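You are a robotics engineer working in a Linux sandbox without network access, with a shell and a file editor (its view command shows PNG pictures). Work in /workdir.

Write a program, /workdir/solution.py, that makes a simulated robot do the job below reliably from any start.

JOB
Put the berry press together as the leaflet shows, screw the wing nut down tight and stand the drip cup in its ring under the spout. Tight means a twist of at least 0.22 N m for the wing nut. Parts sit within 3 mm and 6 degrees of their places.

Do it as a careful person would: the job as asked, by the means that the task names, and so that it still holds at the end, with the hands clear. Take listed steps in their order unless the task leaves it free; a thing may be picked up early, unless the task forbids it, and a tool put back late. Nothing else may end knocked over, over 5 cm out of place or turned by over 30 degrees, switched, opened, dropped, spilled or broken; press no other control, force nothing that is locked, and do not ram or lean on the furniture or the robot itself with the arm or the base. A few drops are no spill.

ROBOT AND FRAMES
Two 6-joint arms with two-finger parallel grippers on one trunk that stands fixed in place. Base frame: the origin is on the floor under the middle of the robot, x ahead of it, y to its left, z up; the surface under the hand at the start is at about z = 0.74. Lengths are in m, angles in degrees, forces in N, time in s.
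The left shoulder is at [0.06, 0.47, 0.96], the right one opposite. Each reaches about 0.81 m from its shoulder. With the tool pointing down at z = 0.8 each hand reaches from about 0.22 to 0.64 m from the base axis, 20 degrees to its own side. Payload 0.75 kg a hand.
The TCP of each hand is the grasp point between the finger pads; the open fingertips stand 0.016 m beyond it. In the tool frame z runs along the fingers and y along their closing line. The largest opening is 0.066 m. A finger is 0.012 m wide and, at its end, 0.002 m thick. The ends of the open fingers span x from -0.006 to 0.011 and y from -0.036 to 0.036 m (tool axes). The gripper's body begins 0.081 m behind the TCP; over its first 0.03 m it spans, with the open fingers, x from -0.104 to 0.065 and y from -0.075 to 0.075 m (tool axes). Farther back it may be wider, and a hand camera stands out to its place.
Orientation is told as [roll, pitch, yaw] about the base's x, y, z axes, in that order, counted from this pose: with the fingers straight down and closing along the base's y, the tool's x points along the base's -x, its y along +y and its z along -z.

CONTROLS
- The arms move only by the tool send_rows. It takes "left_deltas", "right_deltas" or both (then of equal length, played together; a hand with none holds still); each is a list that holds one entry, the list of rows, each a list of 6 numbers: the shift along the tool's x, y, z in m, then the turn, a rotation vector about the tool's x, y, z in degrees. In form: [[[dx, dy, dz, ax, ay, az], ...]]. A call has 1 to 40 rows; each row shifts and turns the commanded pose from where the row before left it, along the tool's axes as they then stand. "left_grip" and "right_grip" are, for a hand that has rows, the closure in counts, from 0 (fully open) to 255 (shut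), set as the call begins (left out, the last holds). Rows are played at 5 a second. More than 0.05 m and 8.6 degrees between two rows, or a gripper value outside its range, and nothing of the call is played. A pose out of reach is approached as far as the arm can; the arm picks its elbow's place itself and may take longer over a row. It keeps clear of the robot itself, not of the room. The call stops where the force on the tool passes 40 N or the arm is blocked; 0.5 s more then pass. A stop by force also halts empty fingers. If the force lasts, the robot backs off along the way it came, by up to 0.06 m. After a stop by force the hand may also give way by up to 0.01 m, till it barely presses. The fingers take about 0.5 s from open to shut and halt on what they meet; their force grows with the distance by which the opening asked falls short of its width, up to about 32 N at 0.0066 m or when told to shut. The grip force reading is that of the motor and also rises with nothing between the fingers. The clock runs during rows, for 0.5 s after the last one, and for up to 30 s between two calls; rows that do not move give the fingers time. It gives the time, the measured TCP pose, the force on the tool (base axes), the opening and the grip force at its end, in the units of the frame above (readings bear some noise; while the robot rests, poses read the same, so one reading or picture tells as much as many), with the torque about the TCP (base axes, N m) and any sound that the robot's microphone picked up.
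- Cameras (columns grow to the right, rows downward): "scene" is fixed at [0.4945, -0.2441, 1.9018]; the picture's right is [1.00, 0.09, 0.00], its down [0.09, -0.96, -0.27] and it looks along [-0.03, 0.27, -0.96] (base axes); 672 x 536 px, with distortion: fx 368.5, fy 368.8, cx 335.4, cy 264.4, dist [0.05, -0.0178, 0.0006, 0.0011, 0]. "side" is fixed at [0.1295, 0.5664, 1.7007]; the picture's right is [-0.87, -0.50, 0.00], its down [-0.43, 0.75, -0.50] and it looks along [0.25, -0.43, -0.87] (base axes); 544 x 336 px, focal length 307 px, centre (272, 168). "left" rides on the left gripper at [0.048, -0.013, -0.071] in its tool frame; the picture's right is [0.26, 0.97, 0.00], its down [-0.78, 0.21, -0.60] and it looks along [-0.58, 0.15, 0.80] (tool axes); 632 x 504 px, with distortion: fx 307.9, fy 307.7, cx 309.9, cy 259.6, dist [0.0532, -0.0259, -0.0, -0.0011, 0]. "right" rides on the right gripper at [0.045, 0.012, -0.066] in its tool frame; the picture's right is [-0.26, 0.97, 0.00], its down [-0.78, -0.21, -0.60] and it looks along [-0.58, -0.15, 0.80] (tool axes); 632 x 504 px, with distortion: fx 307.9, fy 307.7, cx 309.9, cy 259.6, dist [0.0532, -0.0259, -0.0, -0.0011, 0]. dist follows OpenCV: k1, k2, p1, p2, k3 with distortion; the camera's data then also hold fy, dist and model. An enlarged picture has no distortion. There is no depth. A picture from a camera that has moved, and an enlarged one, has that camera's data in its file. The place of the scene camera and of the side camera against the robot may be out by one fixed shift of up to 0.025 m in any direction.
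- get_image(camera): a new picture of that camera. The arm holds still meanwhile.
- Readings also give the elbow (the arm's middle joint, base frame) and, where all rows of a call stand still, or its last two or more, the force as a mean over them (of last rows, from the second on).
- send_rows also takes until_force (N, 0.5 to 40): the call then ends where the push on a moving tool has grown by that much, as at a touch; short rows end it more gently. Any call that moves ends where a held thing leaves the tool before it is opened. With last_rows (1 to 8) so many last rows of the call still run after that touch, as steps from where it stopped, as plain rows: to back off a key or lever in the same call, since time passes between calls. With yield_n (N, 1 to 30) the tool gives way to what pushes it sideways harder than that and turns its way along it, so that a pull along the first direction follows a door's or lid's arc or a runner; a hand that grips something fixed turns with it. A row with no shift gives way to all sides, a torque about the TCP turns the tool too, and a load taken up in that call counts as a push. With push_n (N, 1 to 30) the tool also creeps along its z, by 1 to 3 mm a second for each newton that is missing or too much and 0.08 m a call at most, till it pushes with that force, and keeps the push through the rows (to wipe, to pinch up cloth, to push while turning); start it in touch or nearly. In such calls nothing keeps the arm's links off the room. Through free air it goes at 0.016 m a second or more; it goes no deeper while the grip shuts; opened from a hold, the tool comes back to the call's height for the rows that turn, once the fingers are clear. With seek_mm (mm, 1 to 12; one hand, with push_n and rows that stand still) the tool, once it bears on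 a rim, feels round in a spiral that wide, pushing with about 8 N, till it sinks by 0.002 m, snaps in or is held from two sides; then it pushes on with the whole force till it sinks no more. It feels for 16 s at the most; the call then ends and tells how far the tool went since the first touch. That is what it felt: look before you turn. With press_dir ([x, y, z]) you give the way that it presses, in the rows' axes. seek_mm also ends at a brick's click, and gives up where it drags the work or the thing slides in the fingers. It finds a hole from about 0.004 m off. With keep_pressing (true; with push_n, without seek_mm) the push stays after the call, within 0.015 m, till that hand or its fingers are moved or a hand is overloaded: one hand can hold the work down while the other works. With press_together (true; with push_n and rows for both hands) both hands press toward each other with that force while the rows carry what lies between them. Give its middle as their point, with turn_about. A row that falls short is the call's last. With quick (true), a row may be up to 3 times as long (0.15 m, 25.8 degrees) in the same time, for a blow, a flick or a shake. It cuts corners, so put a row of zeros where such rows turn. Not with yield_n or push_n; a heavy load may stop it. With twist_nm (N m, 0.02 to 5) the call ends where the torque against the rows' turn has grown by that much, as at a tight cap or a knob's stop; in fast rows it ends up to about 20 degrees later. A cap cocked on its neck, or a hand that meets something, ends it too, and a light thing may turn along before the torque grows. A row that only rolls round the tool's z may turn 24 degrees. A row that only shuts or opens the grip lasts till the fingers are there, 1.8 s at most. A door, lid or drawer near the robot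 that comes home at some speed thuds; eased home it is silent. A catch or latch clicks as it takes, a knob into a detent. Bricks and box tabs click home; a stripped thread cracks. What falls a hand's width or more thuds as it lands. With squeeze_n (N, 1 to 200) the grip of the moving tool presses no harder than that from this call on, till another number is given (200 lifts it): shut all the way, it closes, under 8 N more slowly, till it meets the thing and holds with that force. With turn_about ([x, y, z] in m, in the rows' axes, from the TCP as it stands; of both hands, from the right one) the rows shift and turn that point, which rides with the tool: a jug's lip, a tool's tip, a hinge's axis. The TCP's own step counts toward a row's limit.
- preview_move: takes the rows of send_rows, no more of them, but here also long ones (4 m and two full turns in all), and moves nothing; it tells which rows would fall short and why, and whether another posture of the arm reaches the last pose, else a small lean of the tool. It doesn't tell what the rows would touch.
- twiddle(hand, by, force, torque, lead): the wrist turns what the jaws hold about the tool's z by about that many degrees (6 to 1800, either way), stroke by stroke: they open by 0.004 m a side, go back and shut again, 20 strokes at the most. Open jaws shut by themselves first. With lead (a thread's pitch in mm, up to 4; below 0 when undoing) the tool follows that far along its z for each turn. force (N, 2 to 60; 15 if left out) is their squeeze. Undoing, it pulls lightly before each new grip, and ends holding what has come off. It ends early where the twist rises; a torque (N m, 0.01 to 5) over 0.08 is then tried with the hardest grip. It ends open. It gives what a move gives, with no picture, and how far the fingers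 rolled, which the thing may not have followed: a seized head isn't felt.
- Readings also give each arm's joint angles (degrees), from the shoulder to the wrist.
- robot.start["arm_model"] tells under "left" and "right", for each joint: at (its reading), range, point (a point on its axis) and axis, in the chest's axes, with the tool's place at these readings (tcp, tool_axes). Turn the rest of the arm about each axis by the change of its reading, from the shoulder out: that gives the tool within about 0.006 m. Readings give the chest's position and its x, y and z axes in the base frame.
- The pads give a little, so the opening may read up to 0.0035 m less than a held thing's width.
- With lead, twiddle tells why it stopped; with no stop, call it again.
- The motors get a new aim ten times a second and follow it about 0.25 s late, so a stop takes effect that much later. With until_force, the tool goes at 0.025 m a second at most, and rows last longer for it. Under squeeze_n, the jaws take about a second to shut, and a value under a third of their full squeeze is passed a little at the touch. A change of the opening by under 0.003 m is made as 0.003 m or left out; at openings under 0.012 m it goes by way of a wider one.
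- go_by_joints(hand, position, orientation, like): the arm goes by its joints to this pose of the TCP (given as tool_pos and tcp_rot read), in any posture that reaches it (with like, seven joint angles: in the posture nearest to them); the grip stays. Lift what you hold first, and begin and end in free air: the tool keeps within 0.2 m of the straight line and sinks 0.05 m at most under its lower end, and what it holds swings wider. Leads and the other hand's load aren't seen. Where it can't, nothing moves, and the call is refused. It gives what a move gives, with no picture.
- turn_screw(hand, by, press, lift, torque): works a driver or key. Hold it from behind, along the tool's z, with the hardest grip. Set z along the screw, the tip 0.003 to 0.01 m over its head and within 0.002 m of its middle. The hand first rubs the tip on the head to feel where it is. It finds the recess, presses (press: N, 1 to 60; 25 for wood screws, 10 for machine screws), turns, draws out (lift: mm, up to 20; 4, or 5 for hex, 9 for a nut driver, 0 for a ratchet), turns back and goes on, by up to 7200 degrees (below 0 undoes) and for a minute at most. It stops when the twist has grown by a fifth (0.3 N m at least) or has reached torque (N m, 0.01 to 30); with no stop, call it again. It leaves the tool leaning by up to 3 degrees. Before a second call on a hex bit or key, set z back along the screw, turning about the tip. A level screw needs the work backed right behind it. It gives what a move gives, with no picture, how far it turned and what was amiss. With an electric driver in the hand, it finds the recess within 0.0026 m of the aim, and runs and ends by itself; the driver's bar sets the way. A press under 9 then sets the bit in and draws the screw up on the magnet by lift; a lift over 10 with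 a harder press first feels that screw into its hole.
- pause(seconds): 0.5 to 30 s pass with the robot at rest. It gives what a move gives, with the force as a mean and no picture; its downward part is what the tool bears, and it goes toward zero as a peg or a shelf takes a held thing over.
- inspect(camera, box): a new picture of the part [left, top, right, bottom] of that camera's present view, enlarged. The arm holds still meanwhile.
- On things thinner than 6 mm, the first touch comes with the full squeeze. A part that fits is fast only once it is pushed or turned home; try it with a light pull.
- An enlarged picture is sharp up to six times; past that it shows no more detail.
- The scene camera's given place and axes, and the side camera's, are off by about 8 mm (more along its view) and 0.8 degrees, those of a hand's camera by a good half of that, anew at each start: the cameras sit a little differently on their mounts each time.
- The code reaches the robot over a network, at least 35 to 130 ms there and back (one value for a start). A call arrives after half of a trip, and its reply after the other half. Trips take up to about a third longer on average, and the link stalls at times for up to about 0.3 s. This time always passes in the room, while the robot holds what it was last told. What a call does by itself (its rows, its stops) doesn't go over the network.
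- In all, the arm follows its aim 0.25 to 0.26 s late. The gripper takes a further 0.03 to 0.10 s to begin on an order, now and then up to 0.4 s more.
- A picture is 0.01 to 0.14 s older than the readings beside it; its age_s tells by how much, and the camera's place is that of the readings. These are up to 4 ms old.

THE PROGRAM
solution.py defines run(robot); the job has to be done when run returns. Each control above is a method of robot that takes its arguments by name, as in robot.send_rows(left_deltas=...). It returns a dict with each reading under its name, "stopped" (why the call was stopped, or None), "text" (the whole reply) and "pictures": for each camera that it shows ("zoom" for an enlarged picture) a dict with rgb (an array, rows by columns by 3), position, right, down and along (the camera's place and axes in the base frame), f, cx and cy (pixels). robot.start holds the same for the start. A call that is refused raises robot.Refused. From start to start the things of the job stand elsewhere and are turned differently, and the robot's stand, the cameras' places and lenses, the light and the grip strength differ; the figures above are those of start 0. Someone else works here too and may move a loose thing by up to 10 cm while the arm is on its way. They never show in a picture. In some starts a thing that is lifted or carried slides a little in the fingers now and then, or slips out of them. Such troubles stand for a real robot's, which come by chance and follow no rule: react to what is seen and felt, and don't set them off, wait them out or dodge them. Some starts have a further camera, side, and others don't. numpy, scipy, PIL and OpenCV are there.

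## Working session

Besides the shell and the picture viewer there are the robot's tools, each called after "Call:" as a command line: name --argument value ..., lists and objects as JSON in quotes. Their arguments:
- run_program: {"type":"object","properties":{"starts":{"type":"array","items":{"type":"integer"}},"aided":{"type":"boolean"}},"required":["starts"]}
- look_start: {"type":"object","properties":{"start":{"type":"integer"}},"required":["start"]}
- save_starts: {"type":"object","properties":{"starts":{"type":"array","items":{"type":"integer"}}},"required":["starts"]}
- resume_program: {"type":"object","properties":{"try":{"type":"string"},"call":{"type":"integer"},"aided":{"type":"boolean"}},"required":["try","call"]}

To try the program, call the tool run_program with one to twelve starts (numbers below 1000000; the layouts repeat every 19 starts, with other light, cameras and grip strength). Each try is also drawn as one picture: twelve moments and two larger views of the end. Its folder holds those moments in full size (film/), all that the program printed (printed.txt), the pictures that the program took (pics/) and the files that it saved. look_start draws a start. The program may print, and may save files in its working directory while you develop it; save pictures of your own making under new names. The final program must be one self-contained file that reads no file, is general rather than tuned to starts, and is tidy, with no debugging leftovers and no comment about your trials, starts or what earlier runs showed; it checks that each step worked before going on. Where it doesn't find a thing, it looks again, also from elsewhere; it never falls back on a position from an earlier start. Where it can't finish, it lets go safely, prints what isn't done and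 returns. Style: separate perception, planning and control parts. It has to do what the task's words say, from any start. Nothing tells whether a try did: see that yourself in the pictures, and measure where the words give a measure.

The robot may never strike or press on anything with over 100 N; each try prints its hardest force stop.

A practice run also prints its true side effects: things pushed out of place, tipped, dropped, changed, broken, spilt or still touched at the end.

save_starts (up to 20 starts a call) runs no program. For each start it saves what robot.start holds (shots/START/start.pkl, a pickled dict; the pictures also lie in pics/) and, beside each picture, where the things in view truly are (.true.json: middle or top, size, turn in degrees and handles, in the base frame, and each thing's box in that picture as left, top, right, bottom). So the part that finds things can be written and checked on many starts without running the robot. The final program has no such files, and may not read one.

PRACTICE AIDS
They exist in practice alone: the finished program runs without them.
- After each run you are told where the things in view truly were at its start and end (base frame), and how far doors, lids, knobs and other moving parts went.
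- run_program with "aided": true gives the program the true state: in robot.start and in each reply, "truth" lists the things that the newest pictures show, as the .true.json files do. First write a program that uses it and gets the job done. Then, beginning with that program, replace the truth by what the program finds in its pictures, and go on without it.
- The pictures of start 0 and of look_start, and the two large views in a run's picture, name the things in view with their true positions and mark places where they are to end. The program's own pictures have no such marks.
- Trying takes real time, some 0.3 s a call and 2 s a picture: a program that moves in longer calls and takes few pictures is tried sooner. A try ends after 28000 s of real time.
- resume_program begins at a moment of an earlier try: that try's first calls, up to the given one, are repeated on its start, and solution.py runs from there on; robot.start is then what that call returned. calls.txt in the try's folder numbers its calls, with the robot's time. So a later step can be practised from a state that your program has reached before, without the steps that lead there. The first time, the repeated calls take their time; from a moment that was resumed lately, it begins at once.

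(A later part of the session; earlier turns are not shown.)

```bash
cd /workdir && cat src/40_goals.py src/42_planner.py
```

```text
# ======================================================================================
# Planning: where the parts go
# ======================================================================================

class Goal:
    """A place for a part: its seat, and the height over the seat at which it first meets a rim.

    way lists poses from free air to the seat; aside shifts the first, for a seat under something.
    """

    def __init__(self, name, kind, seat, entry=0.0, aside=(0, 0, 0), hover=22 * MM):
        self.name, self.kind, self.seat, self.entry = name, kind, seat, entry
        self.aside = np.asarray(aside, float)
        self.rises = [self.aside + Z * (entry + hover), Z * (entry + 7 * MM), Z * entry / 2, Z * 0]
        self.turns, self.part = kind.turns, None


def leaflet_goals(press):
    """The steps of the leaflet, in order. The goals within one step may be met in any order."""
    def on_spindle(name, kind, height):
        return Goal(name, kind, press @ upright((0, 0, height)), SPINDLE_TOP - height)

    pockets = [Goal(f"stave {k + 1}", STAVE, press @ upright((0, 0, 0), k * math.pi / 4)
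                    @ upright((POCKET_RADIUS, 0, DISH_FLOOR)), POCKET_TOP - DISH_FLOOR) for k in range(8)]
    nut = Goal("wing nut", NUT, press @ upright((0, 0, SPINDLE_TOP)))
    nut.turns = WASHER.turns
    hub = DISH_FLOOR + SIEVE.height
    stack = hub + PLATE.height + 11 * MM * np.arange(3)
    return [[on_spindle("sieve disc", SIEVE, DISH_FLOOR)],
            pockets,
            [Goal("hoop", HOOP, press @ upright((0, 0, DISH_FLOOR + SHOULDER)), STAVE.height - SHOULDER,
                  hover=SPINDLE_TOP - DISH_FLOOR - STAVE.height + 15 * MM)],
            [on_spindle("press plate", PLATE, hub)],
            [on_spindle("lower spacer block", SPACER, stack[0])],
            [on_spindle("upper spacer block", SPACER, stack[1])],
            [on_spindle("thrust washer", WASHER, stack[2])],
            [nut],
            [Goal("drip cup", CUP, press @ upright((RING_X, 0, BOARD_TOP)), 5 * MM, press[:3, 0] * 22 * MM, 25 * MM)]]
# ======================================================================================
# Planning: grasps, reach and clearance
# ======================================================================================

TRUNK = Item(Shape({None: [box((-300, 175), (-620, 620), (500, 838))]}), np.eye(4))
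APPROACH = 40 * MM
GAPS = np.array([11, 7.5, 4.5]) * MM
NEVER = np.inf


class Grasps:
    """The ways to hold a kind of part: poses of the tool in the part's frame, widths and costs."""

    def __init__(self, kind):
        rows = []
        for point, closing, width, cost in kind.pinches:
            across = turn(Z * (closing or 0) * DEG) @ X
            for tilt in np.arange(-130, 131, 10) * DEG if kind is STAVE else np.arange(-60, 61, 10) * DEG:
                ahead = turn(across * tilt) @ -Z
                R, pad = np.c_[np.cross(across, ahead), across, ahead], np.array(point) * MM
                pad[2] = max(pad[2], (1.6 + 7 * math.cos(tilt) + 5 * abs(math.sin(tilt))) * MM)
                if kind is STAVE and closing and abs(tilt) > 25 * DEG:
                    pad[0] = -3 * MM * np.sign(ahead[0])
                rows.append((frame(pad - R @ PAD, R), width * MM, cost))
        self.tools, self.widths, self.costs = map(np.array, zip(*rows))


grasps_of = functools.lru_cache(maxsize=None)(Grasps)


def posture_cost(kin, tools):
    """How awkward it is for an arm to take these poses; NEVER where it cannot."""
    q = kin.solve(tools)
    fold, roll, pitch = (q[..., 2] - kin.bend) / DEG, np.abs(q[..., 3]) / DEG, q[..., 4] / DEG
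    able = (kin.margin(q) > 4 * DEG) & (fold > 20) & (fold < 138) & (roll < 125) & (pitch > 14)
    cost = (np.maximum(50 - fold, 0) / 28) ** 2 + (np.maximum(35 - pitch, 0) / 25) ** 2 + 0.3 * (roll / 90) ** 2
    return np.where(able, cost, NEVER)


def raised(tools, vector):
    tools = np.array(tools)
    tools[..., :3, 3] += vector
    return tools


def backed(tools, distance):
    return raised(tools, -distance * np.asarray(tools)[..., :3, 2])


def clearance(points, radii, items, floor=TABLE_Z, enough=40 * MM):
    """The least gap between the balls and the items or the table, for each row of balls."""
    gaps = np.minimum(points[..., 2] - radii - floor, enough)
    radii = np.broadcast_to(radii, gaps.shape)
    for item in items:
        near = np.linalg.norm(points - item.middle, axis=-1) < item.shape.radius + radii + enough
        if near.any():
            gaps[near] = np.minimum(gaps[near], item.distance(points[near]) - radii[near])
    return gaps.min(-1)


def hand_at(tools, opening):
    """The hand's balls at each of the poses."""
    middles, radii = hand_balls(round(min(opening, FULL_OPENING) / MM))
    return np.array([apply(T, middles) for T in tools]), radii


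def crowding(tools, opening, items):
    """Cost of the hand's nearness to things at the poses. It may come close to what is under the fingertips."""
    points, radii = hand_at(tools, opening)
    if clearance(points, radii, items, enough=8 * MM).min() < 0.4 * MM:
        return NEVER
    gap = clearance(points + 4.5 * MM * Z, radii, items, enough=8 * MM).min()
    return NEVER if gap < 1.2 * MM else (max(5 * MM - gap, 0) / (3 * MM)) ** 2


class Options:
    """What it costs an arm to hold a part at each of some poses, with each grasp.

    Reach is reckoned at once; check(tool, width, pose index) adds the cost of crowding on demand.
    """

    def __init__(self, kin, kind, poses, rises, check):
        self.grasps, self.poses, self.check, self.details = grasps_of(kind), np.array(poses), check, {}
        self.tools = self.poses[None] @ self.grasps.tools[:, None]
        lean = np.arccos(np.clip(-self.tools[..., 2, 2], -1, 1)) / DEG
        upside = self.tools[..., 2, 0] < 0
        stages = [raised(self.tools, rise) for rise in rises] + [backed(self.tools, APPROACH)]
        self.cost = (np.max([posture_cost(kin, tools) for tools in stages], axis=0)
                     + np.where(lean < 73, (lean / 50) ** 2 * np.where(upside, 1.2, 0.7), NEVER))

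    def confirm(self, g):
        """Checks the cheapest pose for a grasp; tells whether that had been done before."""
        k = self.cost[g].argmin()
        if (g, k) in self.details:
            return True
        extra, self.details[g, k] = self.check(self.tools[g, k], self.grasps.widths[g], k)
        self.cost[g, k] += extra
        return False

    def checked_costs(self):
        """The least cost for each grasp, with its own cost."""
        for g in range(len(self.cost)):
            while self.cost[g].min() < NEVER and not self.confirm(g):
                pass
        return self.cost.min(1) + self.grasps.costs


class Move:
    """One arm takes a part and sets it down at a goal."""

    def __init__(self, hand, part, goal, g, take, put):
        i, k = take.cost[g].argmin(), put.cost[g].argmin()
        self.hand, self.part, self.goal, self.index = hand, part, goal, k
        self.cost = take.cost[g, i] + put.cost[g, k] + take.grasps.costs[g]
        self.grasp, self.width = take.grasps.tools[g], take.grasps.widths[g]
        self.hold = inverse(part.T) @ take.tools[g, i]
        self.seat = put.poses[k]
        (self.opening, self.lift), self.release = take.details[g, i], put.details[g, k]


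class Planner:
    def __init__(self, world, kinematics):
        self.world, self.kinematics = world, kinematics

    def obstacles(self, without=()):
        return self.world.items(without) + [TRUNK]

    def widest_opening(self, tools, width, items, gaps):
        """Cost and opening of the fingers for coming to a part or leaving it."""
        choices = [(crowding(tools, width + 2 * gap, items) + 0.35 * k, min(width + 2 * gap, FULL_OPENING))
                   for k, gap in enumerate(gaps)]
        return min(choices)

    def take_options(self, hand, part, T=None):
        """The options for picking a part up where it is, or where it would be at T."""
        kin, body = self.kinematics[hand], Item(part.shape, part.T if T is None else T, part.kind)
        others = self.obstacles([part])
        level = self.world.misfit(part.kind, body.T) * Z
        body.T = shifted(body.T, -level)
        points = apply(body.T, part.kind.points)
        touching = min(clearance(points, 0.0, others), 1 * MM) - 1 * MM
        outward = unit((body.middle - self.world.press[:3, 3]) * [1, 1, 0])

        def check(tool, width, _):
            tool = shifted(tool, -level)
            cost, opening = self.widest_opening([backed(tool, APPROACH * s) for s in (0, 0.3, 0.65, 1)], width,
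                                                others + [body], GAPS)
            for extra, first in enumerate((12 * MM * Z, -25 * MM * tool[:3, 2], 30 * MM * outward + 6 * MM * Z)):
                lift = [first, first + 25 * MM * Z, first + 55 * MM * Z]
                tools = [shifted(tool, step) for step in lift]
                if (cost < NEVER and posture_cost(kin, np.array(tools)).max() < NEVER
                        and clearance(points + np.array([first / 2] + lift)[:, None], 0.0, others).min() > touching
                        and crowding(tools, width, others) < NEVER):
                    return cost + 0.5 * extra, (opening, lift)
            return NEVER, None

        return Options(kin, part.kind, shifted(body.T, level) @ part.kind.turns, [0 * Z, 60 * MM * Z], check)

    def put_options(self, hand, part, goals, extra=()):
        """The options for setting a part down at any of the goals, which differ only in their seats."""
        others = self.obstacles([part]) + list(extra)
        seats, rises = [goal.seat @ T for goal in goals for T in goal.turns], goals[0].rises

        def check(tool, width, k):
            going = crowding([shifted(tool, rise) for rise in rises], width, others)
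            if going == NEVER:
                return NEVER, None
            cost, opening = self.widest_opening([backed(tool, APPROACH * s) for s in (0, 0.3, 0.65, 1)], width,
                                                others + [Item(part.shape, seats[k])], GAPS[1:])
            return max(going, cost), opening

        return Options(self.kinematics[hand], part.kind, seats, rises, check)

    @staticmethod
    def cheapest(pairs):
        """Of entries (hand, part, goal, take options, put options), the cheapest move, or None."""
        while pairs:
            totals = np.array([take.cost.min(1) + put.cost.min(1) + take.grasps.costs for *_, take, put in pairs])
            k, g = np.unravel_index(totals.argmin(), totals.shape)
            if totals[k, g] == NEVER:
                break
            hand, part, goal, take, put = pairs[k]
            if put.confirm(g) and take.confirm(g):
                return Move(hand, part, goal, g, take, put)
        return None

    def hardest_first(self, goals):
        """Sorts the goals of one step so that those come first which their neighbours would hinder most."""
        def hardship(goal):
            sample = Item(goal.kind.shape, goal.seat, goal.kind)
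            neighbours = [Item(other.kind.shape, other.seat) for other in goals if other is not goal]
            alone, among = (min(self.put_options(hand, sample, [goal], extra).checked_costs().min() for hand in HANDS)
                            for extra in ((), neighbours))
            return min(among, 6) + alone

        return sorted(goals, key=hardship, reverse=True) if len(goals) > 1 else goals

    def plan(self, parts, goal, hands=HANDS, near=None):
        """The cheapest move that brings one of the parts to the goal, or nearer to it by way of a free spot.

        Grasps that are turned like the tool's pose near are preferred.
        """
        puts = {hand: self.put_options(hand, parts[0], [goal]) for hand in HANDS}
        takes = {(hand, part): self.take_options(hand, part) for hand in hands for part in parts}
        for take in takes.values() if near is not None else ():
            take.cost += 0.5 * np.minimum(np.linalg.norm(take.tools[..., :3, :3] - near[:3, :3], axis=(-1, -2)), 1)
        direct = self.cheapest([(hand, part, goal, take, puts[hand]) for (hand, part), take in takes.items()])
        if direct is not None and direct.cost < 4.5:
            return direct
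        relay = self.relay(takes, puts)
        return min((move for move in (direct, relay) if move is not None), key=lambda move: move.cost, default=None)

    def relay(self, takes, puts):
        """The cheapest move to a free spot, counting the move onward from there."""
        (_, sample), *_ = takes
        kind, onward = sample.kind, NEVER
        yaws = np.arange(0, 180, 22.5) * DEG if kind.fold else [0.0]
        spots = [Goal("a free spot", kind, upright(place, yaw), hover=45 * MM)
                 for place in self.free_places(kind, [sample] if len(takes) <= 2 else []) for yaw in yaws]
        if not spots:
            return None
        for hand, put in puts.items():
            again = self.put_options(hand, sample, spots).cost + put.checked_costs()[:, None]
            onward = np.minimum(onward, again.min(0).reshape(len(spots), -1).min(1))
        firsts = {hand: self.put_options(hand, sample, spots) for hand, _ in takes}
        count = len(kind.turns)
        for first in firsts.values():
            first.cost += np.repeat(onward, count) + 1.5
        for _ in range(12):
            move = self.cheapest([(hand, part, None, take, firsts[hand]) for (hand, part), take in takes.items()])
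            if move is None:
                break
            move.goal = spots[move.index // count]
            if self.cheapest([(hand, move.part, None, self.take_options(hand, move.part, move.goal.seat), put)
                              for hand, put in puts.items()]):
                return move
            for first in firsts.values():
                first.cost.reshape(len(first.cost), len(spots), count)[:, move.index // count] = NEVER
        return None

    def free_places(self, kind, without):
        """Level places for a part with room round it, within the ground that the things on the table span."""
        corners = np.vstack([apply(item.T, item.shape.solids[0].corners)[:, :2]
                             for item in self.world.items(self.world.parts) if item.shape is not LEAFLET])
        sides = ConvexHull(corners).equations
        grid = np.array([(x, y, TABLE_Z) for x in np.arange(0.24, 0.66, 0.02) for y in np.arange(-0.45, 0.451, 0.025)])
        grid = grid[(grid[:, :2] @ sides[:, :2].T + sides[:, 2]).max(1) < -5 * MM]
        grid[:, 2] = self.world.ground(grid, slabs_only=True)
        ring = np.array([[math.cos(a), math.sin(a), 0] for a in np.arange(12) * math.pi / 6])
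        reach = kind.radius + 8 * MM
        level = np.ptp(self.world.ground(grid[:, None] + np.vstack([reach * ring, 0.5 * reach * ring])), axis=1) == 0
        column = np.array([kind.radius * ring + Z * z for z in np.arange(24, 110, 12) * MM]).reshape(-1, 3)
        roomy = clearance(grid[:, None] + column, 0.0, self.obstacles(without)) > 22 * MM
        low = [item for item in self.world.parts if item not in without]
        return grid[level & roomy & (clearance(grid[:, None] + kind.radius * ring + 4 * MM * Z, 0.0, low, 0) > 22 * MM)]

    def route(self, arm, target):
        """Joint vectors that take an arm to the target's, high over the table and clear of everything."""
        start, items = arm.aimed_q, self.obstacles([arm.held])
        middles, radii = hand_balls(round(arm.opening / MM))
        if arm.held is not None:
            carried = apply(inverse(arm.grasp), arm.held.kind.points[::2])
            middles, radii = np.vstack([middles, carried]), np.r_[radii, np.full(len(carried), 2 * MM)]
        radii = np.r_[radii, np.full(3, 45 * MM)]

        def slack(path):
            count = np.ceil(np.abs(np.diff(path, axis=0)).max(1) / (3 * DEG)).astype(int) + 1
            chains = [arm.kin.chain(q) for a, b, n in zip(path, path[1:], count) for q in np.linspace(a, b, n)]
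            points = np.array([np.vstack([apply(T, middles), np.linspace(joints[2], joints[3], 4)[1:]])
                               for T, joints, _ in chains])
            gaps = clearance(points, radii, items, TABLE_Z + 75 * MM, 30 * MM)
            way = np.r_[0, np.cumsum(np.linalg.norm(np.diff(points[:, 0], axis=0), axis=1))]
            needed = np.minimum(gaps[0] + 0.2 * way, gaps[-1] + 0.2 * (way[-1] - way)) - 2 * MM
            return (gaps - np.minimum(needed, 25 * MM)).min()

        lifts = np.array([(0, up, fold, 0, 0, 0) for up, fold in ((0, 0), (-9, 0), (-20, 10), (-22, 0), (-42, 22))]) * DEG
        paths = [np.array([start, start + a, target + b, target]) for a in lifts for b in lifts]
        paths = sorted((path for path in paths if arm.kin.margin(path[1:3]).min() > 0 and path[1:3, 2].max() < 152 * DEG),
                       key=lambda path: np.abs(np.diff(path[:, :3], axis=0)).max(1).sum())
        rated = []
        for path in paths:
            rated.append((slack(path), path))
            if rated[-1][0] >= 0:
                break
        worst, path = max(rated, key=lambda pair: pair[0], default=(-NEVER, None))
        if worst < -12 * MM:
            raise Trouble(f"there is no clear way for the {arm.name} arm")
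        return path[1:]

    def vantages(self, arm, point, distance, margin):
        """Poses of the tool, with their costs, from which its camera looks at a point."""
        cameras = []
        for slope, azimuth, roll in itertools.product((12, 28, 44), range(0, 360, 30), range(0, 360, 30)):
            R = turn(Z * azimuth * DEG) @ turn(Y * slope * DEG) @ turn(Z * roll * DEG) @ TOOL_DOWN
            cameras.append(frame(point - distance * R[:, 2], R @ turn(-X * 14 * DEG)))
        tools = np.array(cameras) @ inverse(arm.camera)
        costs = posture_cost(arm.kin, tools)
        for k in np.flatnonzero(costs < NEVER):
            if clearance(*hand_at(tools[k:k + 1], arm.opening), self.obstacles(), TABLE_Z + 50 * MM, margin)[0] < margin:
                costs[k] = NEVER
        return tools[costs < NEVER], costs[costs < NEVER]

    def new_vantage(self, arm, point, distance, visited):
        """Joint angles for a look at a point, as unlike the visited ones as can be."""
        tools, costs = self.vantages(arm, point, distance, 50 * MM)
        if not len(tools):
            raise Trouble(f"the {arm.name} hand cannot get a view")
        joints = arm.kin.solve(tools)
        novelty = [np.linalg.norm(np.minimum(np.abs(joints - q), 60 * DEG), axis=1) for q in visited]
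        return joints[np.argmin(costs - (1.5 * np.min(novelty, axis=0) if visited else -np.abs(joints[:, 5])))]
```

```bash
cd /workdir && cat src/50_arm.py src/60_job.py dev/dbg.py dev/e_ins.py dev/e_zoom.py dev/build.py dev/ed.py dev/m.py dev/hv.py dev/t.py
```

```text
# ======================================================================================
# Control: moving one arm
# ======================================================================================

class Arm:
    """Moves one arm along paths of true joint angles.

    The joints are soft and stick, so each motor is aimed a little ahead of its joint:
    by half its dead band toward where it is going, and by a learnt sag.
    """

    HALF_BAND = np.array([0.08, 0.75, 0.40, 0.25, 0.18, 0.22]) * DEG

    def __init__(self, robot, name):
        self.robot, self.name = robot, name
        self.kin = Kinematics(robot.start["arm_model"][name], robot.start["chest position"])
        self.calibration = None
        self._note(robot.start)
        self.command, self.aim = self.read_pose, self.kin.solve(self.read_pose)
        self.camera = self.given_camera = inverse(self.read_pose) @ camera_frame(robot.start["pictures"][name])
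        self.sag, self.side = np.zeros(6), np.zeros(6)
        self.held, self.grasp = None, None

    def _note(self, reply):
        self.read_pose = tool_frame(reply[self.name + "_tool_pos"], reply[self.name + "_tcp_rot"])
        self.opening, self.force = reply[self.name + "_width"], np.array(reply[self.name + "_contact_force"])
        self.joint_readings = list(reply[self.name + "_joint angles"])

    def picture(self):
        """A picture of the hand's camera. Its data also tell where the arm has come to rest."""
        picture = self.robot.get_image(camera=self.name)["pictures"][self.name]
        check_creep(self, picture)  #D
        self.read_pose = camera_frame(picture) @ inverse(self.given_camera)
        return picture

    @property
    def offsets(self):
        return np.zeros(6) if self.calibration is None else self.calibration.offsets[self.name]

    @property
    def q(self):
        fine = self.kin.solve(self.read_pose)
        return (self.kin.joints(self.joint_readings) if np.isnan(fine).any() else fine) + self.offsets

    @property
    def pose(self):
        return self.kin.forward(self.q)

    @property
    def aimed_q(self):
        return self.aim + self.offsets

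    def _send(self, commands, rest, **options):
        rows = []
        for T in commands:
            step, self.command = inverse(self.command) @ T, T
            rows.append([*step[:3, 3].tolist(), *(turn_vector(step[:3, :3]) / DEG).tolist()])
        rows += [[0.0] * 6] * rest
        for first in range(0, len(rows), 40):
            reply = self.robot.send_rows(**{self.name + "_deltas": [rows[first:first + 40]]}, **options)
            self._note(reply)
            if reply["stopped"]:
                self._resync()
                raise Trouble(f"the {self.name} arm stopped: {reply['stopped']}")

    def _resync(self):
        """Takes up the command from where the arm is, after it has not done what was sent."""
        self.command, self.aim = self.read_pose, self.q - self.offsets
        self.sag, self.side = np.zeros(6), np.zeros(6)

    def follow(self, path, stride=30 * MM, free=True, rest=3):
        """Goes through a list of joint vectors, at most a stride for each row.

        In free air the arm learns its sag from where it ends.
        """
        path = np.asarray(path) - self.offsets
        if np.isnan(path).any():
            raise Trouble(f"the {self.name} arm cannot reach")
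        commands, anchor = [], self.q - self.offsets if free else self.aim
        for q in self._paced(self.aim, path, stride):
            going = np.abs(q - anchor) > 0.12 * DEG
            self.side, anchor = np.where(going, np.sign(q - anchor), self.side), np.where(going, q, anchor)
            commands.append(self.kin.forward(q + self.sag + self.side * self.HALF_BAND))
        self.aim = path[-1]
        self._send(self._within_limits(commands), rest)
        if free:
            miss = self.aim - (self.q - self.offsets)
            if np.linalg.norm(self.kin.forward(self.aim)[:3, 3] - self.read_pose[:3, 3]) > 30 * MM:
                self._resync()
                raise Trouble(f"the {self.name} arm did not get there")
            self.sag = np.clip(self.sag + 0.7 * miss, -3 * DEG, 3 * DEG)

    def _paced(self, start, path, stride):
        """Joint vectors, one for each row, that start and end gently."""
        fine = [start]
        for q in path:
            count = int(np.abs(q - fine[-1]).max() / (3 * DEG)) + 1
            fine += list(np.linspace(fine[-1], q, count + 1)[1:])
        fine = np.array(fine)
        places = np.array([self.kin.forward(q)[:3, 3] for q in fine])
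        lengths = np.maximum(np.linalg.norm(np.diff(places, axis=0), axis=1),
                             np.abs(np.diff(fine, axis=0)).max(1) * 0.2) + 1e-9
        marks = np.r_[0, np.cumsum(lengths)]
        speeds = np.ones(math.ceil(marks[-1] / stride) + (marks[-1] > stride))
        speeds[[0, -1]] = 0.5
        wanted = np.cumsum(speeds) / speeds.sum() * marks[-1]
        return np.stack([np.interp(wanted, marks, joint) for joint in fine.T], 1)

    def _within_limits(self, commands):
        """Splits the steps that are longer than a row may be."""
        result = []
        for T in commands:
            last = result[-1] if result else self.command
            step = step_between(last, T)
            count = int(max(np.linalg.norm(step[:3]) / (48 * MM), np.linalg.norm(step[3:]) / (8.4 * DEG))) + 1
            result += [moved(last, step * (k + 1) / count) for k in range(count)]
        return result

    def through(self, poses, stride=12 * MM, free=True, rest=3):
        """Goes on straight lines through the poses."""
        fine = [self.kin.forward(self.aimed_q)]
        for T in poses:
            fine += between(fine[-1], T, 8 * MM)
        path = self.kin.solve(np.array(fine))
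        if not np.all(np.abs(np.diff(path, axis=0)) < 30 * DEG):
            raise Trouble(f"the {self.name} arm cannot reach")
        self.follow(path[1:], stride, free, rest)

    def miss(self, T, point):
        """How far a point that rides with the tool is from where it would be at pose T."""
        return apply(self.pose, point) - apply(T, point)

    def settle(self, T, point=PAD, tolerance=1.5 * MM, tries=8):
        """Nudges the arm in free air till the point is within tolerance."""
        for _ in range(tries):
            if (np.linalg.norm(self.miss(T, point)) < tolerance
                    and np.linalg.norm(step_between(self.pose, T)[3:]) < 1.2 * DEG):
                return
            self.through([T])

    def set_opening(self, opening):
        counts = int(np.clip(round(255 * (1 - opening / FULL_OPENING)), 0, 255))
        self._send([], 3, **{self.name + "_grip": counts})

    def close(self, width, force=200):
        """Shuts the fingers on a part, the last millimetres gently."""
        self.set_opening(width + 4 * MM)
        self._send([], 7, squeeze_n=force, **{self.name + "_grip": 255})
# ======================================================================================
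# Control: the steps of the job
# ======================================================================================

PARKED = {"left": np.array([35, -30, 75, 0, 100, 0]) * DEG, "right": np.array([-35, -30, 75, 0, 100, 0]) * DEG}


class Job:
    def __init__(self, robot):
        self.arms = {hand: Arm(robot, hand) for hand in HANDS}
        self.eyes = Eyes(robot)
        self.world, self.planner, self.steps, self.active = None, None, [], None

    def travel(self, arm, q):
        """Moves an arm through free air, once the other is out of the way."""
        if self.active is not arm:
            self.park()
        self.active = arm
        if np.isnan(q).any():
            raise Trouble(f"the {arm.name} arm cannot reach")
        arm.follow(self.planner.route(arm, q))

    def park(self):
        arm, self.active = self.active, None
        if arm is not None:
            arm.follow(self.planner.route(arm, PARKED[arm.name]))

    def prepare(self):
        """Clears the view, surveys the table and measures the errors of both arms."""
        for arm in self.arms.values():
            arm.follow([arm.q - np.array([0, 8, 0, 0, 0, 0]) * DEG, PARKED[arm.name]])
        self.eyes.survey()
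        self.world = self.eyes.world
        self.planner = Planner(self.world, {hand: arm.kin for hand, arm in self.arms.items()})
        for arm in self.arms.values():
            arm.calibration = self.world.calibration
            self.calibrate(arm)
        self.eyes.settle_survey()
        self.steps = [self.planner.hardest_first(step) for step in leaflet_goals(self.world.press)]

    def calibrate(self, arm):
        """Looks at the press from three different postures, and from more if it is hard to make out."""
        visited, good = [], 0
        for distances in ((0.30, 0.26, 0.28), (0.24, 0.33)):
            looks = []
            for distance in distances:
                visited.append(self.planner.new_vantage(arm, apply(self.world.press, DISH_FLOOR * Z), distance, visited))
                self.travel(arm, visited[-1])
                looks.append((self.eyes.hand_view(arm), copy.copy(arm)))
            self.eyes.learn_mount(arm, [view for view, _ in looks])
            for view, then in looks:
                then.camera = arm.camera
                good += self.eyes.calibrate(then, view)
                log("offsets", arm.name, r1(arm.offsets, 1 / DEG), r1(then.q, 1 / DEG, 0))  #D
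            if good >= 2:
                return
        raise Trouble(f"the {arm.name} hand's camera does not find the press")

    def stand_off(self, arm, tool):
        """A pose well back from a grasp, from which the part is in view."""
        choices = [shifted(backed(tool, back * MM), up * MM * Z)
                   for back, up in ((100, 10), (100, 40), (75, 35), (60, 70), (40, 50), (100, 80), (130, 30))]
        gaps = [clearance(*hand_at([T], FULL_OPENING), self.planner.obstacles(), enough=22 * MM)[0]
                if posture_cost(arm.kin, T) < NEVER else -NEVER for T in choices]
        return choices[int(np.argmax(gaps))]

    def pick(self, move, goal):
        """Takes up a part; returns the move as it was finally planned."""
        arm, part = self.arms[move.hand], move.part
        for _ in range(3):
            aimed = part.T @ move.hold
            self.travel(arm, arm.kin.solve(self.stand_off(arm, aimed)))
            part.fresh = False
            self.eyes.see_part(arm, part, neighbours=True)
            move = self.planner.plan([part], goal, [arm.name], aimed)
            if move is None:
                raise Trouble(f"the {part.kind.name} cannot be taken")
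            if np.linalg.norm(step_between(aimed, part.T @ move.hold)[3:]) < 25 * DEG:
                break
        else:
            self.travel(arm, arm.kin.solve(self.stand_off(arm, part.T @ move.hold)))
        log("move", describe(move))  #D
        arm.set_opening(move.opening)
        arm.through([backed(part.T @ move.hold, APPROACH + 15 * MM), backed(part.T @ move.hold, APPROACH)], 20 * MM)
        self.eyes.see_part(arm, part)
        check_truth(self, part, "near")  #D
        tool = part.T @ move.hold
        arm.through([backed(tool, APPROACH - 10 * MM), backed(tool, 18 * MM)])
        arm.through([backed(tool, 6 * MM)])
        arm.through([tool], free=False)
        log("at part", r1(arm.pose[:3, :3].T @ arm.miss(tool, PAD)))  #D
        arm.close(move.width)
        if not -4.5 * MM < arm.opening - move.width < 3 * MM:
            arm.set_opening(move.opening)
            arm.through([backed(tool, APPROACH)], free=False)
            raise Lost(f"the fingers did not close on the {part.kind.name}")
        arm.held, arm.grasp = part, pinched(part, inverse(part.T) @ arm.pose, move.hold)
        arm.through([shifted(tool, step) for step in move.lift], free=False)
        return move


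def pinched(part, touch, planned):
    """The tool's pose in a part's frame once the fingers have squared and centred the part between them."""
    if part.kind.fold:
        touch = turned_about(touch, apply(touch, PAD), turn_vector(turn_between(touch[:3, 1], planned[:3, 1])))
    across = touch[:3, 1]
    return shifted(touch, across * (across @ (apply(planned, PAD) - apply(touch, PAD))))
import pickle, time, os
DBG=dict(n=0,t0=time.time(),truth=None,live=os.path.basename(os.getcwd())!='workdir',calls=0)
def r1(v,k=1000,d=1): return np.round(np.asarray(v,float)*k,d).tolist()
def rs(s): return f'{r1(s[:3])}mm {r1(s[3:],1/DEG)}deg'
def log(*a): print(f"[{time.time()-DBG['t0']:.0f} c{DBG['calls']}]",*a,flush=True)
def snap(tag,view,items,others=()):
    if not DBG['live']: return
    DBG['n']+=1; im=np.ascontiguousarray(view.raw[:,:,::-1])
    for shape,T in items:
        c=Contour(view,shape,T,others,700)
        for p,cr in zip(c.pixels,c.crease): cv2.circle(im,(int(p[0]*8),int(p[1]*8)),6,(255,255,0) if cr else (0,255,0),-1,cv2.LINE_AA,3)
    s=f"{DBG['n']} c{DBG['calls']} {tag}"; cv2.putText(im,s,(4,18),0,.6,(0,0,0),4); cv2.putText(im,s,(4,18),0,.6,(0,255,255),1)
    cv2.imwrite(f"s{DBG['n']:03d}.jpg",im,[1,85])
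def keep(tag,**k):
    if DBG['live']: pickle.dump(k,open(f"k{DBG['calls']:04d}_{tag}.pkl",'wb'))
class Spy:
    def __init__(s,robot): s.r=robot; s.start=robot.start; s.Refused=robot.Refused
    def __getattr__(s,name):
        def f(**k):
            DBG['calls']+=1; r=getattr(s.r,name)(**k)
            if r.get('truth'): DBG['truth']=r['truth']
            return r
        return f
NAME={k.name:k for k in KINDS}; NAME['basket stave']=STAVE; NAME['steel hoop']=HOOP
def describe(m):
    a=m.part.T@m.hold; b=m.seat@m.grasp; f=lambda T:f"{math.copysign(angle_between(T[:3,2],-Z),T[2,0])/DEG:.0f}"
    return f"{m.goal.name.replace('stave ','S').replace('a free spot','RELAY')[:5]}:{m.hand[0]} {m.cost:.1f} w{m.width*1000:.0f}z{apply(m.grasp,PAD)[2]*1000:.0f} t{f(a)}/{f(b)} o{m.opening*1000:.0f}/{m.release*1000:.0f}"
def true_of(kind,point):
    c=[t for t in DBG['truth'] or [] if NAME[t['name']] is kind]
    return min(c,key=lambda t:np.linalg.norm(point-t['centre'])) if c else None
def check_truth(job,part,tag,T=None):
    T=part.T if T is None else T; m=apply(T,part.shape.middle); t=true_of(part.kind,m)
    if t: log('  TRUE',tag,'est-true',r1(m-t['centre']),'tilt',round(angle_between(T[:3,2],Z)/DEG,1),t['tilt'],'dyaw',round(wrap(heading(T)/DEG-t['yaw'],180),1) if part.kind.fold else '')
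class Pk(pickle.Pickler):
    def persistent_id(s,o):
        if isinstance(o,Spy): return 'robot'
        if isinstance(o,(type,Shape,Kind)):
            for k in KINDS:
                if o is k.shape: return 'shape:'+k.name
            for n,v in globals().items():
                if v is o and getattr(o,'__module__',__name__)==__name__: return n
class Upk(pickle.Unpickler):
    def persistent_load(s,n): return s.robot if n=='robot' else NAME[n[6:]].shape if n.startswith('shape:') else globals()[n]
def checkpoint(job,tag='',**extra):
    if not DBG['live']: return
    with open(f"ck{DBG['calls']:04d}_{tag.replace(' ','_')}.pkl",'wb') as f: Pk(f).dump((job,extra,DBG['calls']))
def restore(path,robot):
    u=Upk(open(path,'rb')); u.robot=robot; job,extra,DBG['calls']=u.load(); return job,extra
def check_creep(arm,pic):
    d=step_between(arm.read_pose@arm.given_camera,camera_frame(pic))
    DBG['pic']=pic
    if np.linalg.norm(d[:3])>.35*MM: log('  creep',rs(d))
def hover(job,arm,move):
    goal=move.goal
    job.travel(arm,arm.kin.solve(shifted(move.seat,goal.rises[0]+10*MM*Z)@arm.grasp))
    arm.through([shifted(move.seat,goal.rises[0])@arm.grasp])
    return look(job,arm,move,'hover')
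def look(job,arm,move,tag):
    v=job.eyes.hand_view(arm); job.eyes.see_held(arm,v); f=job.eyes.see_press(arm,v)
    P=arm.pose@inverse(arm.grasp)
    keep(tag,raw=v.raw,pic={k:x for k,x in DBG['pic'].items() if k!='rgb'},T=v.T,pose=arm.pose,P=P,press=f.T,kind=move.part.kind.name,truth=DBG['truth'],opening=arm.opening,tint=job.eyes.tints[arm.name])
    check_truth(job,move.part,tag,P)
    snap(tag,v,[(PRESS,f.T),(move.part.shape,P)],job.eyes.hiding(arm,[job.world.press_item,move.part]))
    seat=f.T@inverse(job.world.press)@move.seat
    t=true_of(move.part.kind,apply(P,move.part.shape.middle))
    if t: log('  implied true seat',r1(apply(seat,move.part.shape.middle)-(apply(P,move.part.shape.middle)-t['centre'])))
    return seat
def off(arm,seat): return rs(step_between(np.eye(4),inverse(seat)@arm.pose@inverse(arm.grasp)))
def run(robot):
    robot=Spy(robot); job=Job(robot); job.prepare(); checkpoint(job,'ready')
    for goal in job.steps[0]+job.steps[1][:4]:
        log('=====',goal.name)
        move=job.planner.plan([p for p in job.world.parts if p.kind is goal.kind and not p.placed],goal)
        move=job.pick(move,goal); arm=job.arms[move.hand]; log('opening',r1(arm.opening))
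        seat=hover(job,arm,move); checkpoint(job,goal.name,move=move,seat=seat)
        for h in (13,8,4.5):
            arm.through([shifted(seat,Z*(goal.entry+h*MM))@arm.grasp]); log(h,off(arm,seat))
            if h==8: seat=look(job,arm,move,'low')
        arm.through([shifted(seat,Z*(goal.entry+1.5*MM))@arm.grasp]); log(1.5,off(arm,seat))
        arm.through([shifted(seat,Z*(goal.entry-7*MM))@arm.grasp],4*MM,free=False); log(-7,off(arm,seat),arm.force)
        z=(inverse(seat)@arm.pose@inverse(arm.grasp))[2,3]-goal.entry
        if z>-3*MM:
            r=robot.send_rows(**{arm.name+'_deltas':[[[0]*6]*3]},push_n=8,seek_mm=4,press_dir=(arm.pose[:3,:3].T@-Z).tolist()); arm._note(r)
            log('seek',r['stopped'],off(arm,seat)); print(r['text'][:600]); arm._resync()
            seat=look(job,arm,move,'sought')
            z=(inverse(seat)@arm.pose@inverse(arm.grasp))[2,3]-goal.entry
            if z>-3*MM: return
        arm.through([shifted(seat,Z*(-2*MM))@arm.grasp],6*MM,free=False); log('down',off(arm,seat),arm.force)
        look(job,arm,move,'seated')
        arm.set_opening(move.release); part=arm.held; arm.held=None; part.T=move.seat; part.placed=True
        arm.through([backed(arm.pose,APPROACH)],free=False)
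        v=job.eyes.hand_view(arm); t=true_of(part.kind,part.middle); log('TRUE final',t and (r1(t['centre']),t['yaw'],t['tilt'])); snap('after',v,[])
        arm.through([shifted(arm.pose,30*MM*Z)]); log('sag',r1(arm.sag,1/DEG))
        C=arm.kin.forward(arm.aim); e=Rotation.from_matrix(C[:3,:3]@TOOL_DOWN.T).as_euler('xyz',degrees=True)
        r=robot.go_by_joints(hand=arm.name,position=C[:3,3].tolist(),orientation=e.tolist(),like=arm.joint_readings); arm._note(r); arm.command=C
        log('gbj',r['stopped'],r1(arm.q-arm.aimed_q,1/DEG,2),r['time_s'])
    job.park()
def run(robot):
    robot=Spy(robot); job,_=restore('/workdir/runs/015_start1/ck0034_ready.pkl',robot); arm=job.arms['left']
    part=min(job.world.parts,key=lambda p:np.linalg.norm(p.middle-[.467,.532,.78])); L=[]
    cands=[]
    for az in range(0,360,30):
        for slope in (8,35,60,75):
            best=None
            for roll in range(0,360,15):
                R=part.T[:3,:3]@turn(Z*az*DEG)@turn(Y*slope*DEG)@turn(Z*roll*DEG)@TOOL_DOWN
                T=frame(part.middle-.19*R[:,2],R@turn(-X*22*DEG))@inverse(arm.camera); c=posture_cost(arm.kin,T)
                if c<NEVER and clearance(*hand_at([T],FULL_OPENING),job.planner.obstacles())[0]>.02 and (best is None or c<best[0]): best=(c,T)
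            if best: cands.append((az,slope,best))
    log([(a,s) for a,s,_ in cands])
    pick=[]
    for a0,s0 in ((0,75),(90,75),(0,35),(90,35),(30,60),(60,8),(120,60)):
        pick.append(min(cands,key=lambda c:abs(wrap(c[0]-a0,180))+abs(c[1]-s0)+c[2][0]))
    for az,slope,(c,T) in pick:
        try: job.travel(arm,arm.kin.solve(T))
        except Trouble as e: log(e); continue
        v=job.eyes.hand_view(arm); f=job.eyes.see_item(arm,v,part); p=v.project(apply(f.T,part.shape.middle)).astype(int)
        z=robot.inspect(camera='left',box=[int(p[0]-95),int(max(p[1]-76,0)),int(p[0]+95),int(max(p[1]-76,0)+152)])['pictures']['zoom']
        L.append(dict(z=z,Tz=arm.pose@arm.camera@inverse(camera_frame(DBG['pic']))@camera_frame(z),wide=DBG['pic'],Tw=v.T,T=f.T,tint=job.eyes.tints['left'],az=az,slope=slope)); log(az,slope,f.quality)
    pickle.dump(L,open('z.pkl','wb'))
import glob,sys,re
src='\n\n\n'.join(open(f).read().rstrip('\n') for f in sorted(glob.glob('/workdir/src/*.py')))+'\n'
dbg=open('/workdir/dev/dbg.py').read()
open('/workdir/dev/core.py','w').write(src+'\n\n'+dbg)
if len(sys.argv)>1 and sys.argv[1]=='final':
    open('/workdir/solution.py','w').write(''.join(l for l in src.splitlines(True) if not l.rstrip().endswith('#D')))
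elif len(sys.argv)>1:
    open('/workdir/solution.py','w').write(src+'\n\n'+dbg+'\n\n'+'\n\n'.join(open(f).read() for f in sys.argv[1:] if f!='debug'))
import glob
def P(p): return p if '/' in p else glob.glob(f'/workdir/src/{p}*')[0]
def sub(p,a,b,n=1):
    p=P(p); s=open(p).read(); assert a in s,(p,a); open(p,'w').write(s.replace(a,b) if n==0 else s.replace(a,b,n))
def cut(p,a,b,new):
    p=P(p); s=open(p).read(); i=s.index(a); j=s.index(b,i+1) if b else len(s); open(p,'w').write(s[:i]+new+s[j:])
# montage of snaps: m.py run first last [cols] [scale]
import sys,glob,cv2,numpy as np
d=glob.glob(f'/workdir/runs/{sys.argv[1]}*')[0]
ids=eval(sys.argv[2]); cols=int(sys.argv[3]) if len(sys.argv)>3 else 3; k=float(sys.argv[4]) if len(sys.argv)>4 else 1
ims=[cv2.imread(f'{d}/s{i:03d}.jpg') for i in ids]; ims=[i for i in ims if i is not None]
W,H=int(632*k),int(504*k)
def fit(i):
    s=min(W/i.shape[1],H/i.shape[0]); i=cv2.resize(i,None,fx=s,fy=s,interpolation=cv2.INTER_AREA if s<1 else cv2.INTER_CUBIC)[:H,:W]; o=np.zeros((H,W,3),np.uint8); o[:i.shape[0],:i.shape[1]]=i; return o
ims=[fit(i) for i in ims]; ims+=[ims[0]*0]*(-len(ims)%cols)
cv2.imwrite('/tmp/v.jpg',np.vstack([np.hstack(ims[i:i+cols]) for i in range(0,len(ims),cols)]),[1,90])
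import sys,glob; sys.path.insert(0,'dev')
from core import *; from viz import *
def load(f):
    k=pickle.load(open(f,'rb')); p=dict(k['pic'],rgb=k['raw']); k['view']=View(p,exposed_white(k['raw'],k['tint']),k['T']); return k
def crop(v,items,others,pt,half=(100,130),k=3,gamma=.7):
    im=cv2.resize(np.uint8(255*(v.raw[:,:,::-1]/255)**gamma),None,fx=k,fy=k,interpolation=cv2.INTER_CUBIC); im=draw(v,items,others,k=k,im=im)
    x,y=np.clip(v.project(pt),half,np.array([v.width,v.height])-half).astype(int); return im[(y-half[1])*k:(y+half[1])*k,(x-half[0])*k:(x+half[0])*k]
def found_img(v,shape,T,oth,pt,half=(70,130),k=4,gamma=.7):
    im=cv2.resize(np.uint8(255*(v.raw[:,:,::-1]/255)**gamma),None,fx=k,fy=k,interpolation=cv2.INTER_CUBIC)
    c=Contour(v,shape,T,oth); off,w=c.candidates(v,4); f=np.minimum((w*(abs(off)<1.2)).max(1)/.4,1)
    for p,x in zip(c.pixels,f): q=(p+.5)*k-.5; cv2.circle(im,(int(q[0]*8),int(q[1]*8)),20,(0,int(255*x),int(255*(1-x))),-1,cv2.LINE_AA,3)
    x,y=np.clip(v.project(pt),half,np.array([v.width,v.height])-half).astype(int); return label(im[(y-half[1])*k:(y+half[1])*k,(x-half[0])*k:(x+half[0])*k],f'{f.mean():.2f}')
import sys; sys.path.insert(0,'dev')
from hv import *
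ims=[]
for f,st in [('k0104_hover',[-1.2, 1.0, -1.3,3.2, 0.2, -0.5]),('k0104_hover',[-0.1, 4.4, -0.4,4.5, -0.4, -0.5]),('k0112_sought',[-0.8, -1.3, -1.4,1.5, -0.3, -0.2]),('k0112_sought',[0.3, 2.1, -0.4,2.8, -0.9, -0.4])]:
    k=load(f'runs/015_start1/{f}.pkl'); v=k['view']; DBG['truth']=k['truth']; t=true_of(STAVE,apply(k['P'],STAVE.shape.middle))
    Pt=upright([.439,.019,.738],-90*DEG); mid=apply(k['press']@inverse(Pt),t['centre']); R=k['press'][:3,:3]@turn(Z*(t['yaw']+90)*DEG)
    T0=frame(mid-R@STAVE.shape.middle,R); oth=[(fingers(13),k['pose'])]
    T=T0@moved(np.eye(4),np.r_[np.array(st[:3])*MM,np.array(st[3:])*DEG])
    cov=spread_about(T,apply(k['pose'],PAD),spread((3*MM,1*MM,3*MM),(1*DEG,3*DEG,1*DEG),k['pose'][:3,:3]))
    fit=refine(v,STAVE.shape,T,cov,oth,reach=4); print(rs(step_between(np.eye(4),inverse(T0)@fit.T)))
    ims.append(found_img(v,STAVE.shape,fit.T,oth,mid,half=(60,135)))
grid(ims,4,'/tmp/v.jpg')
```

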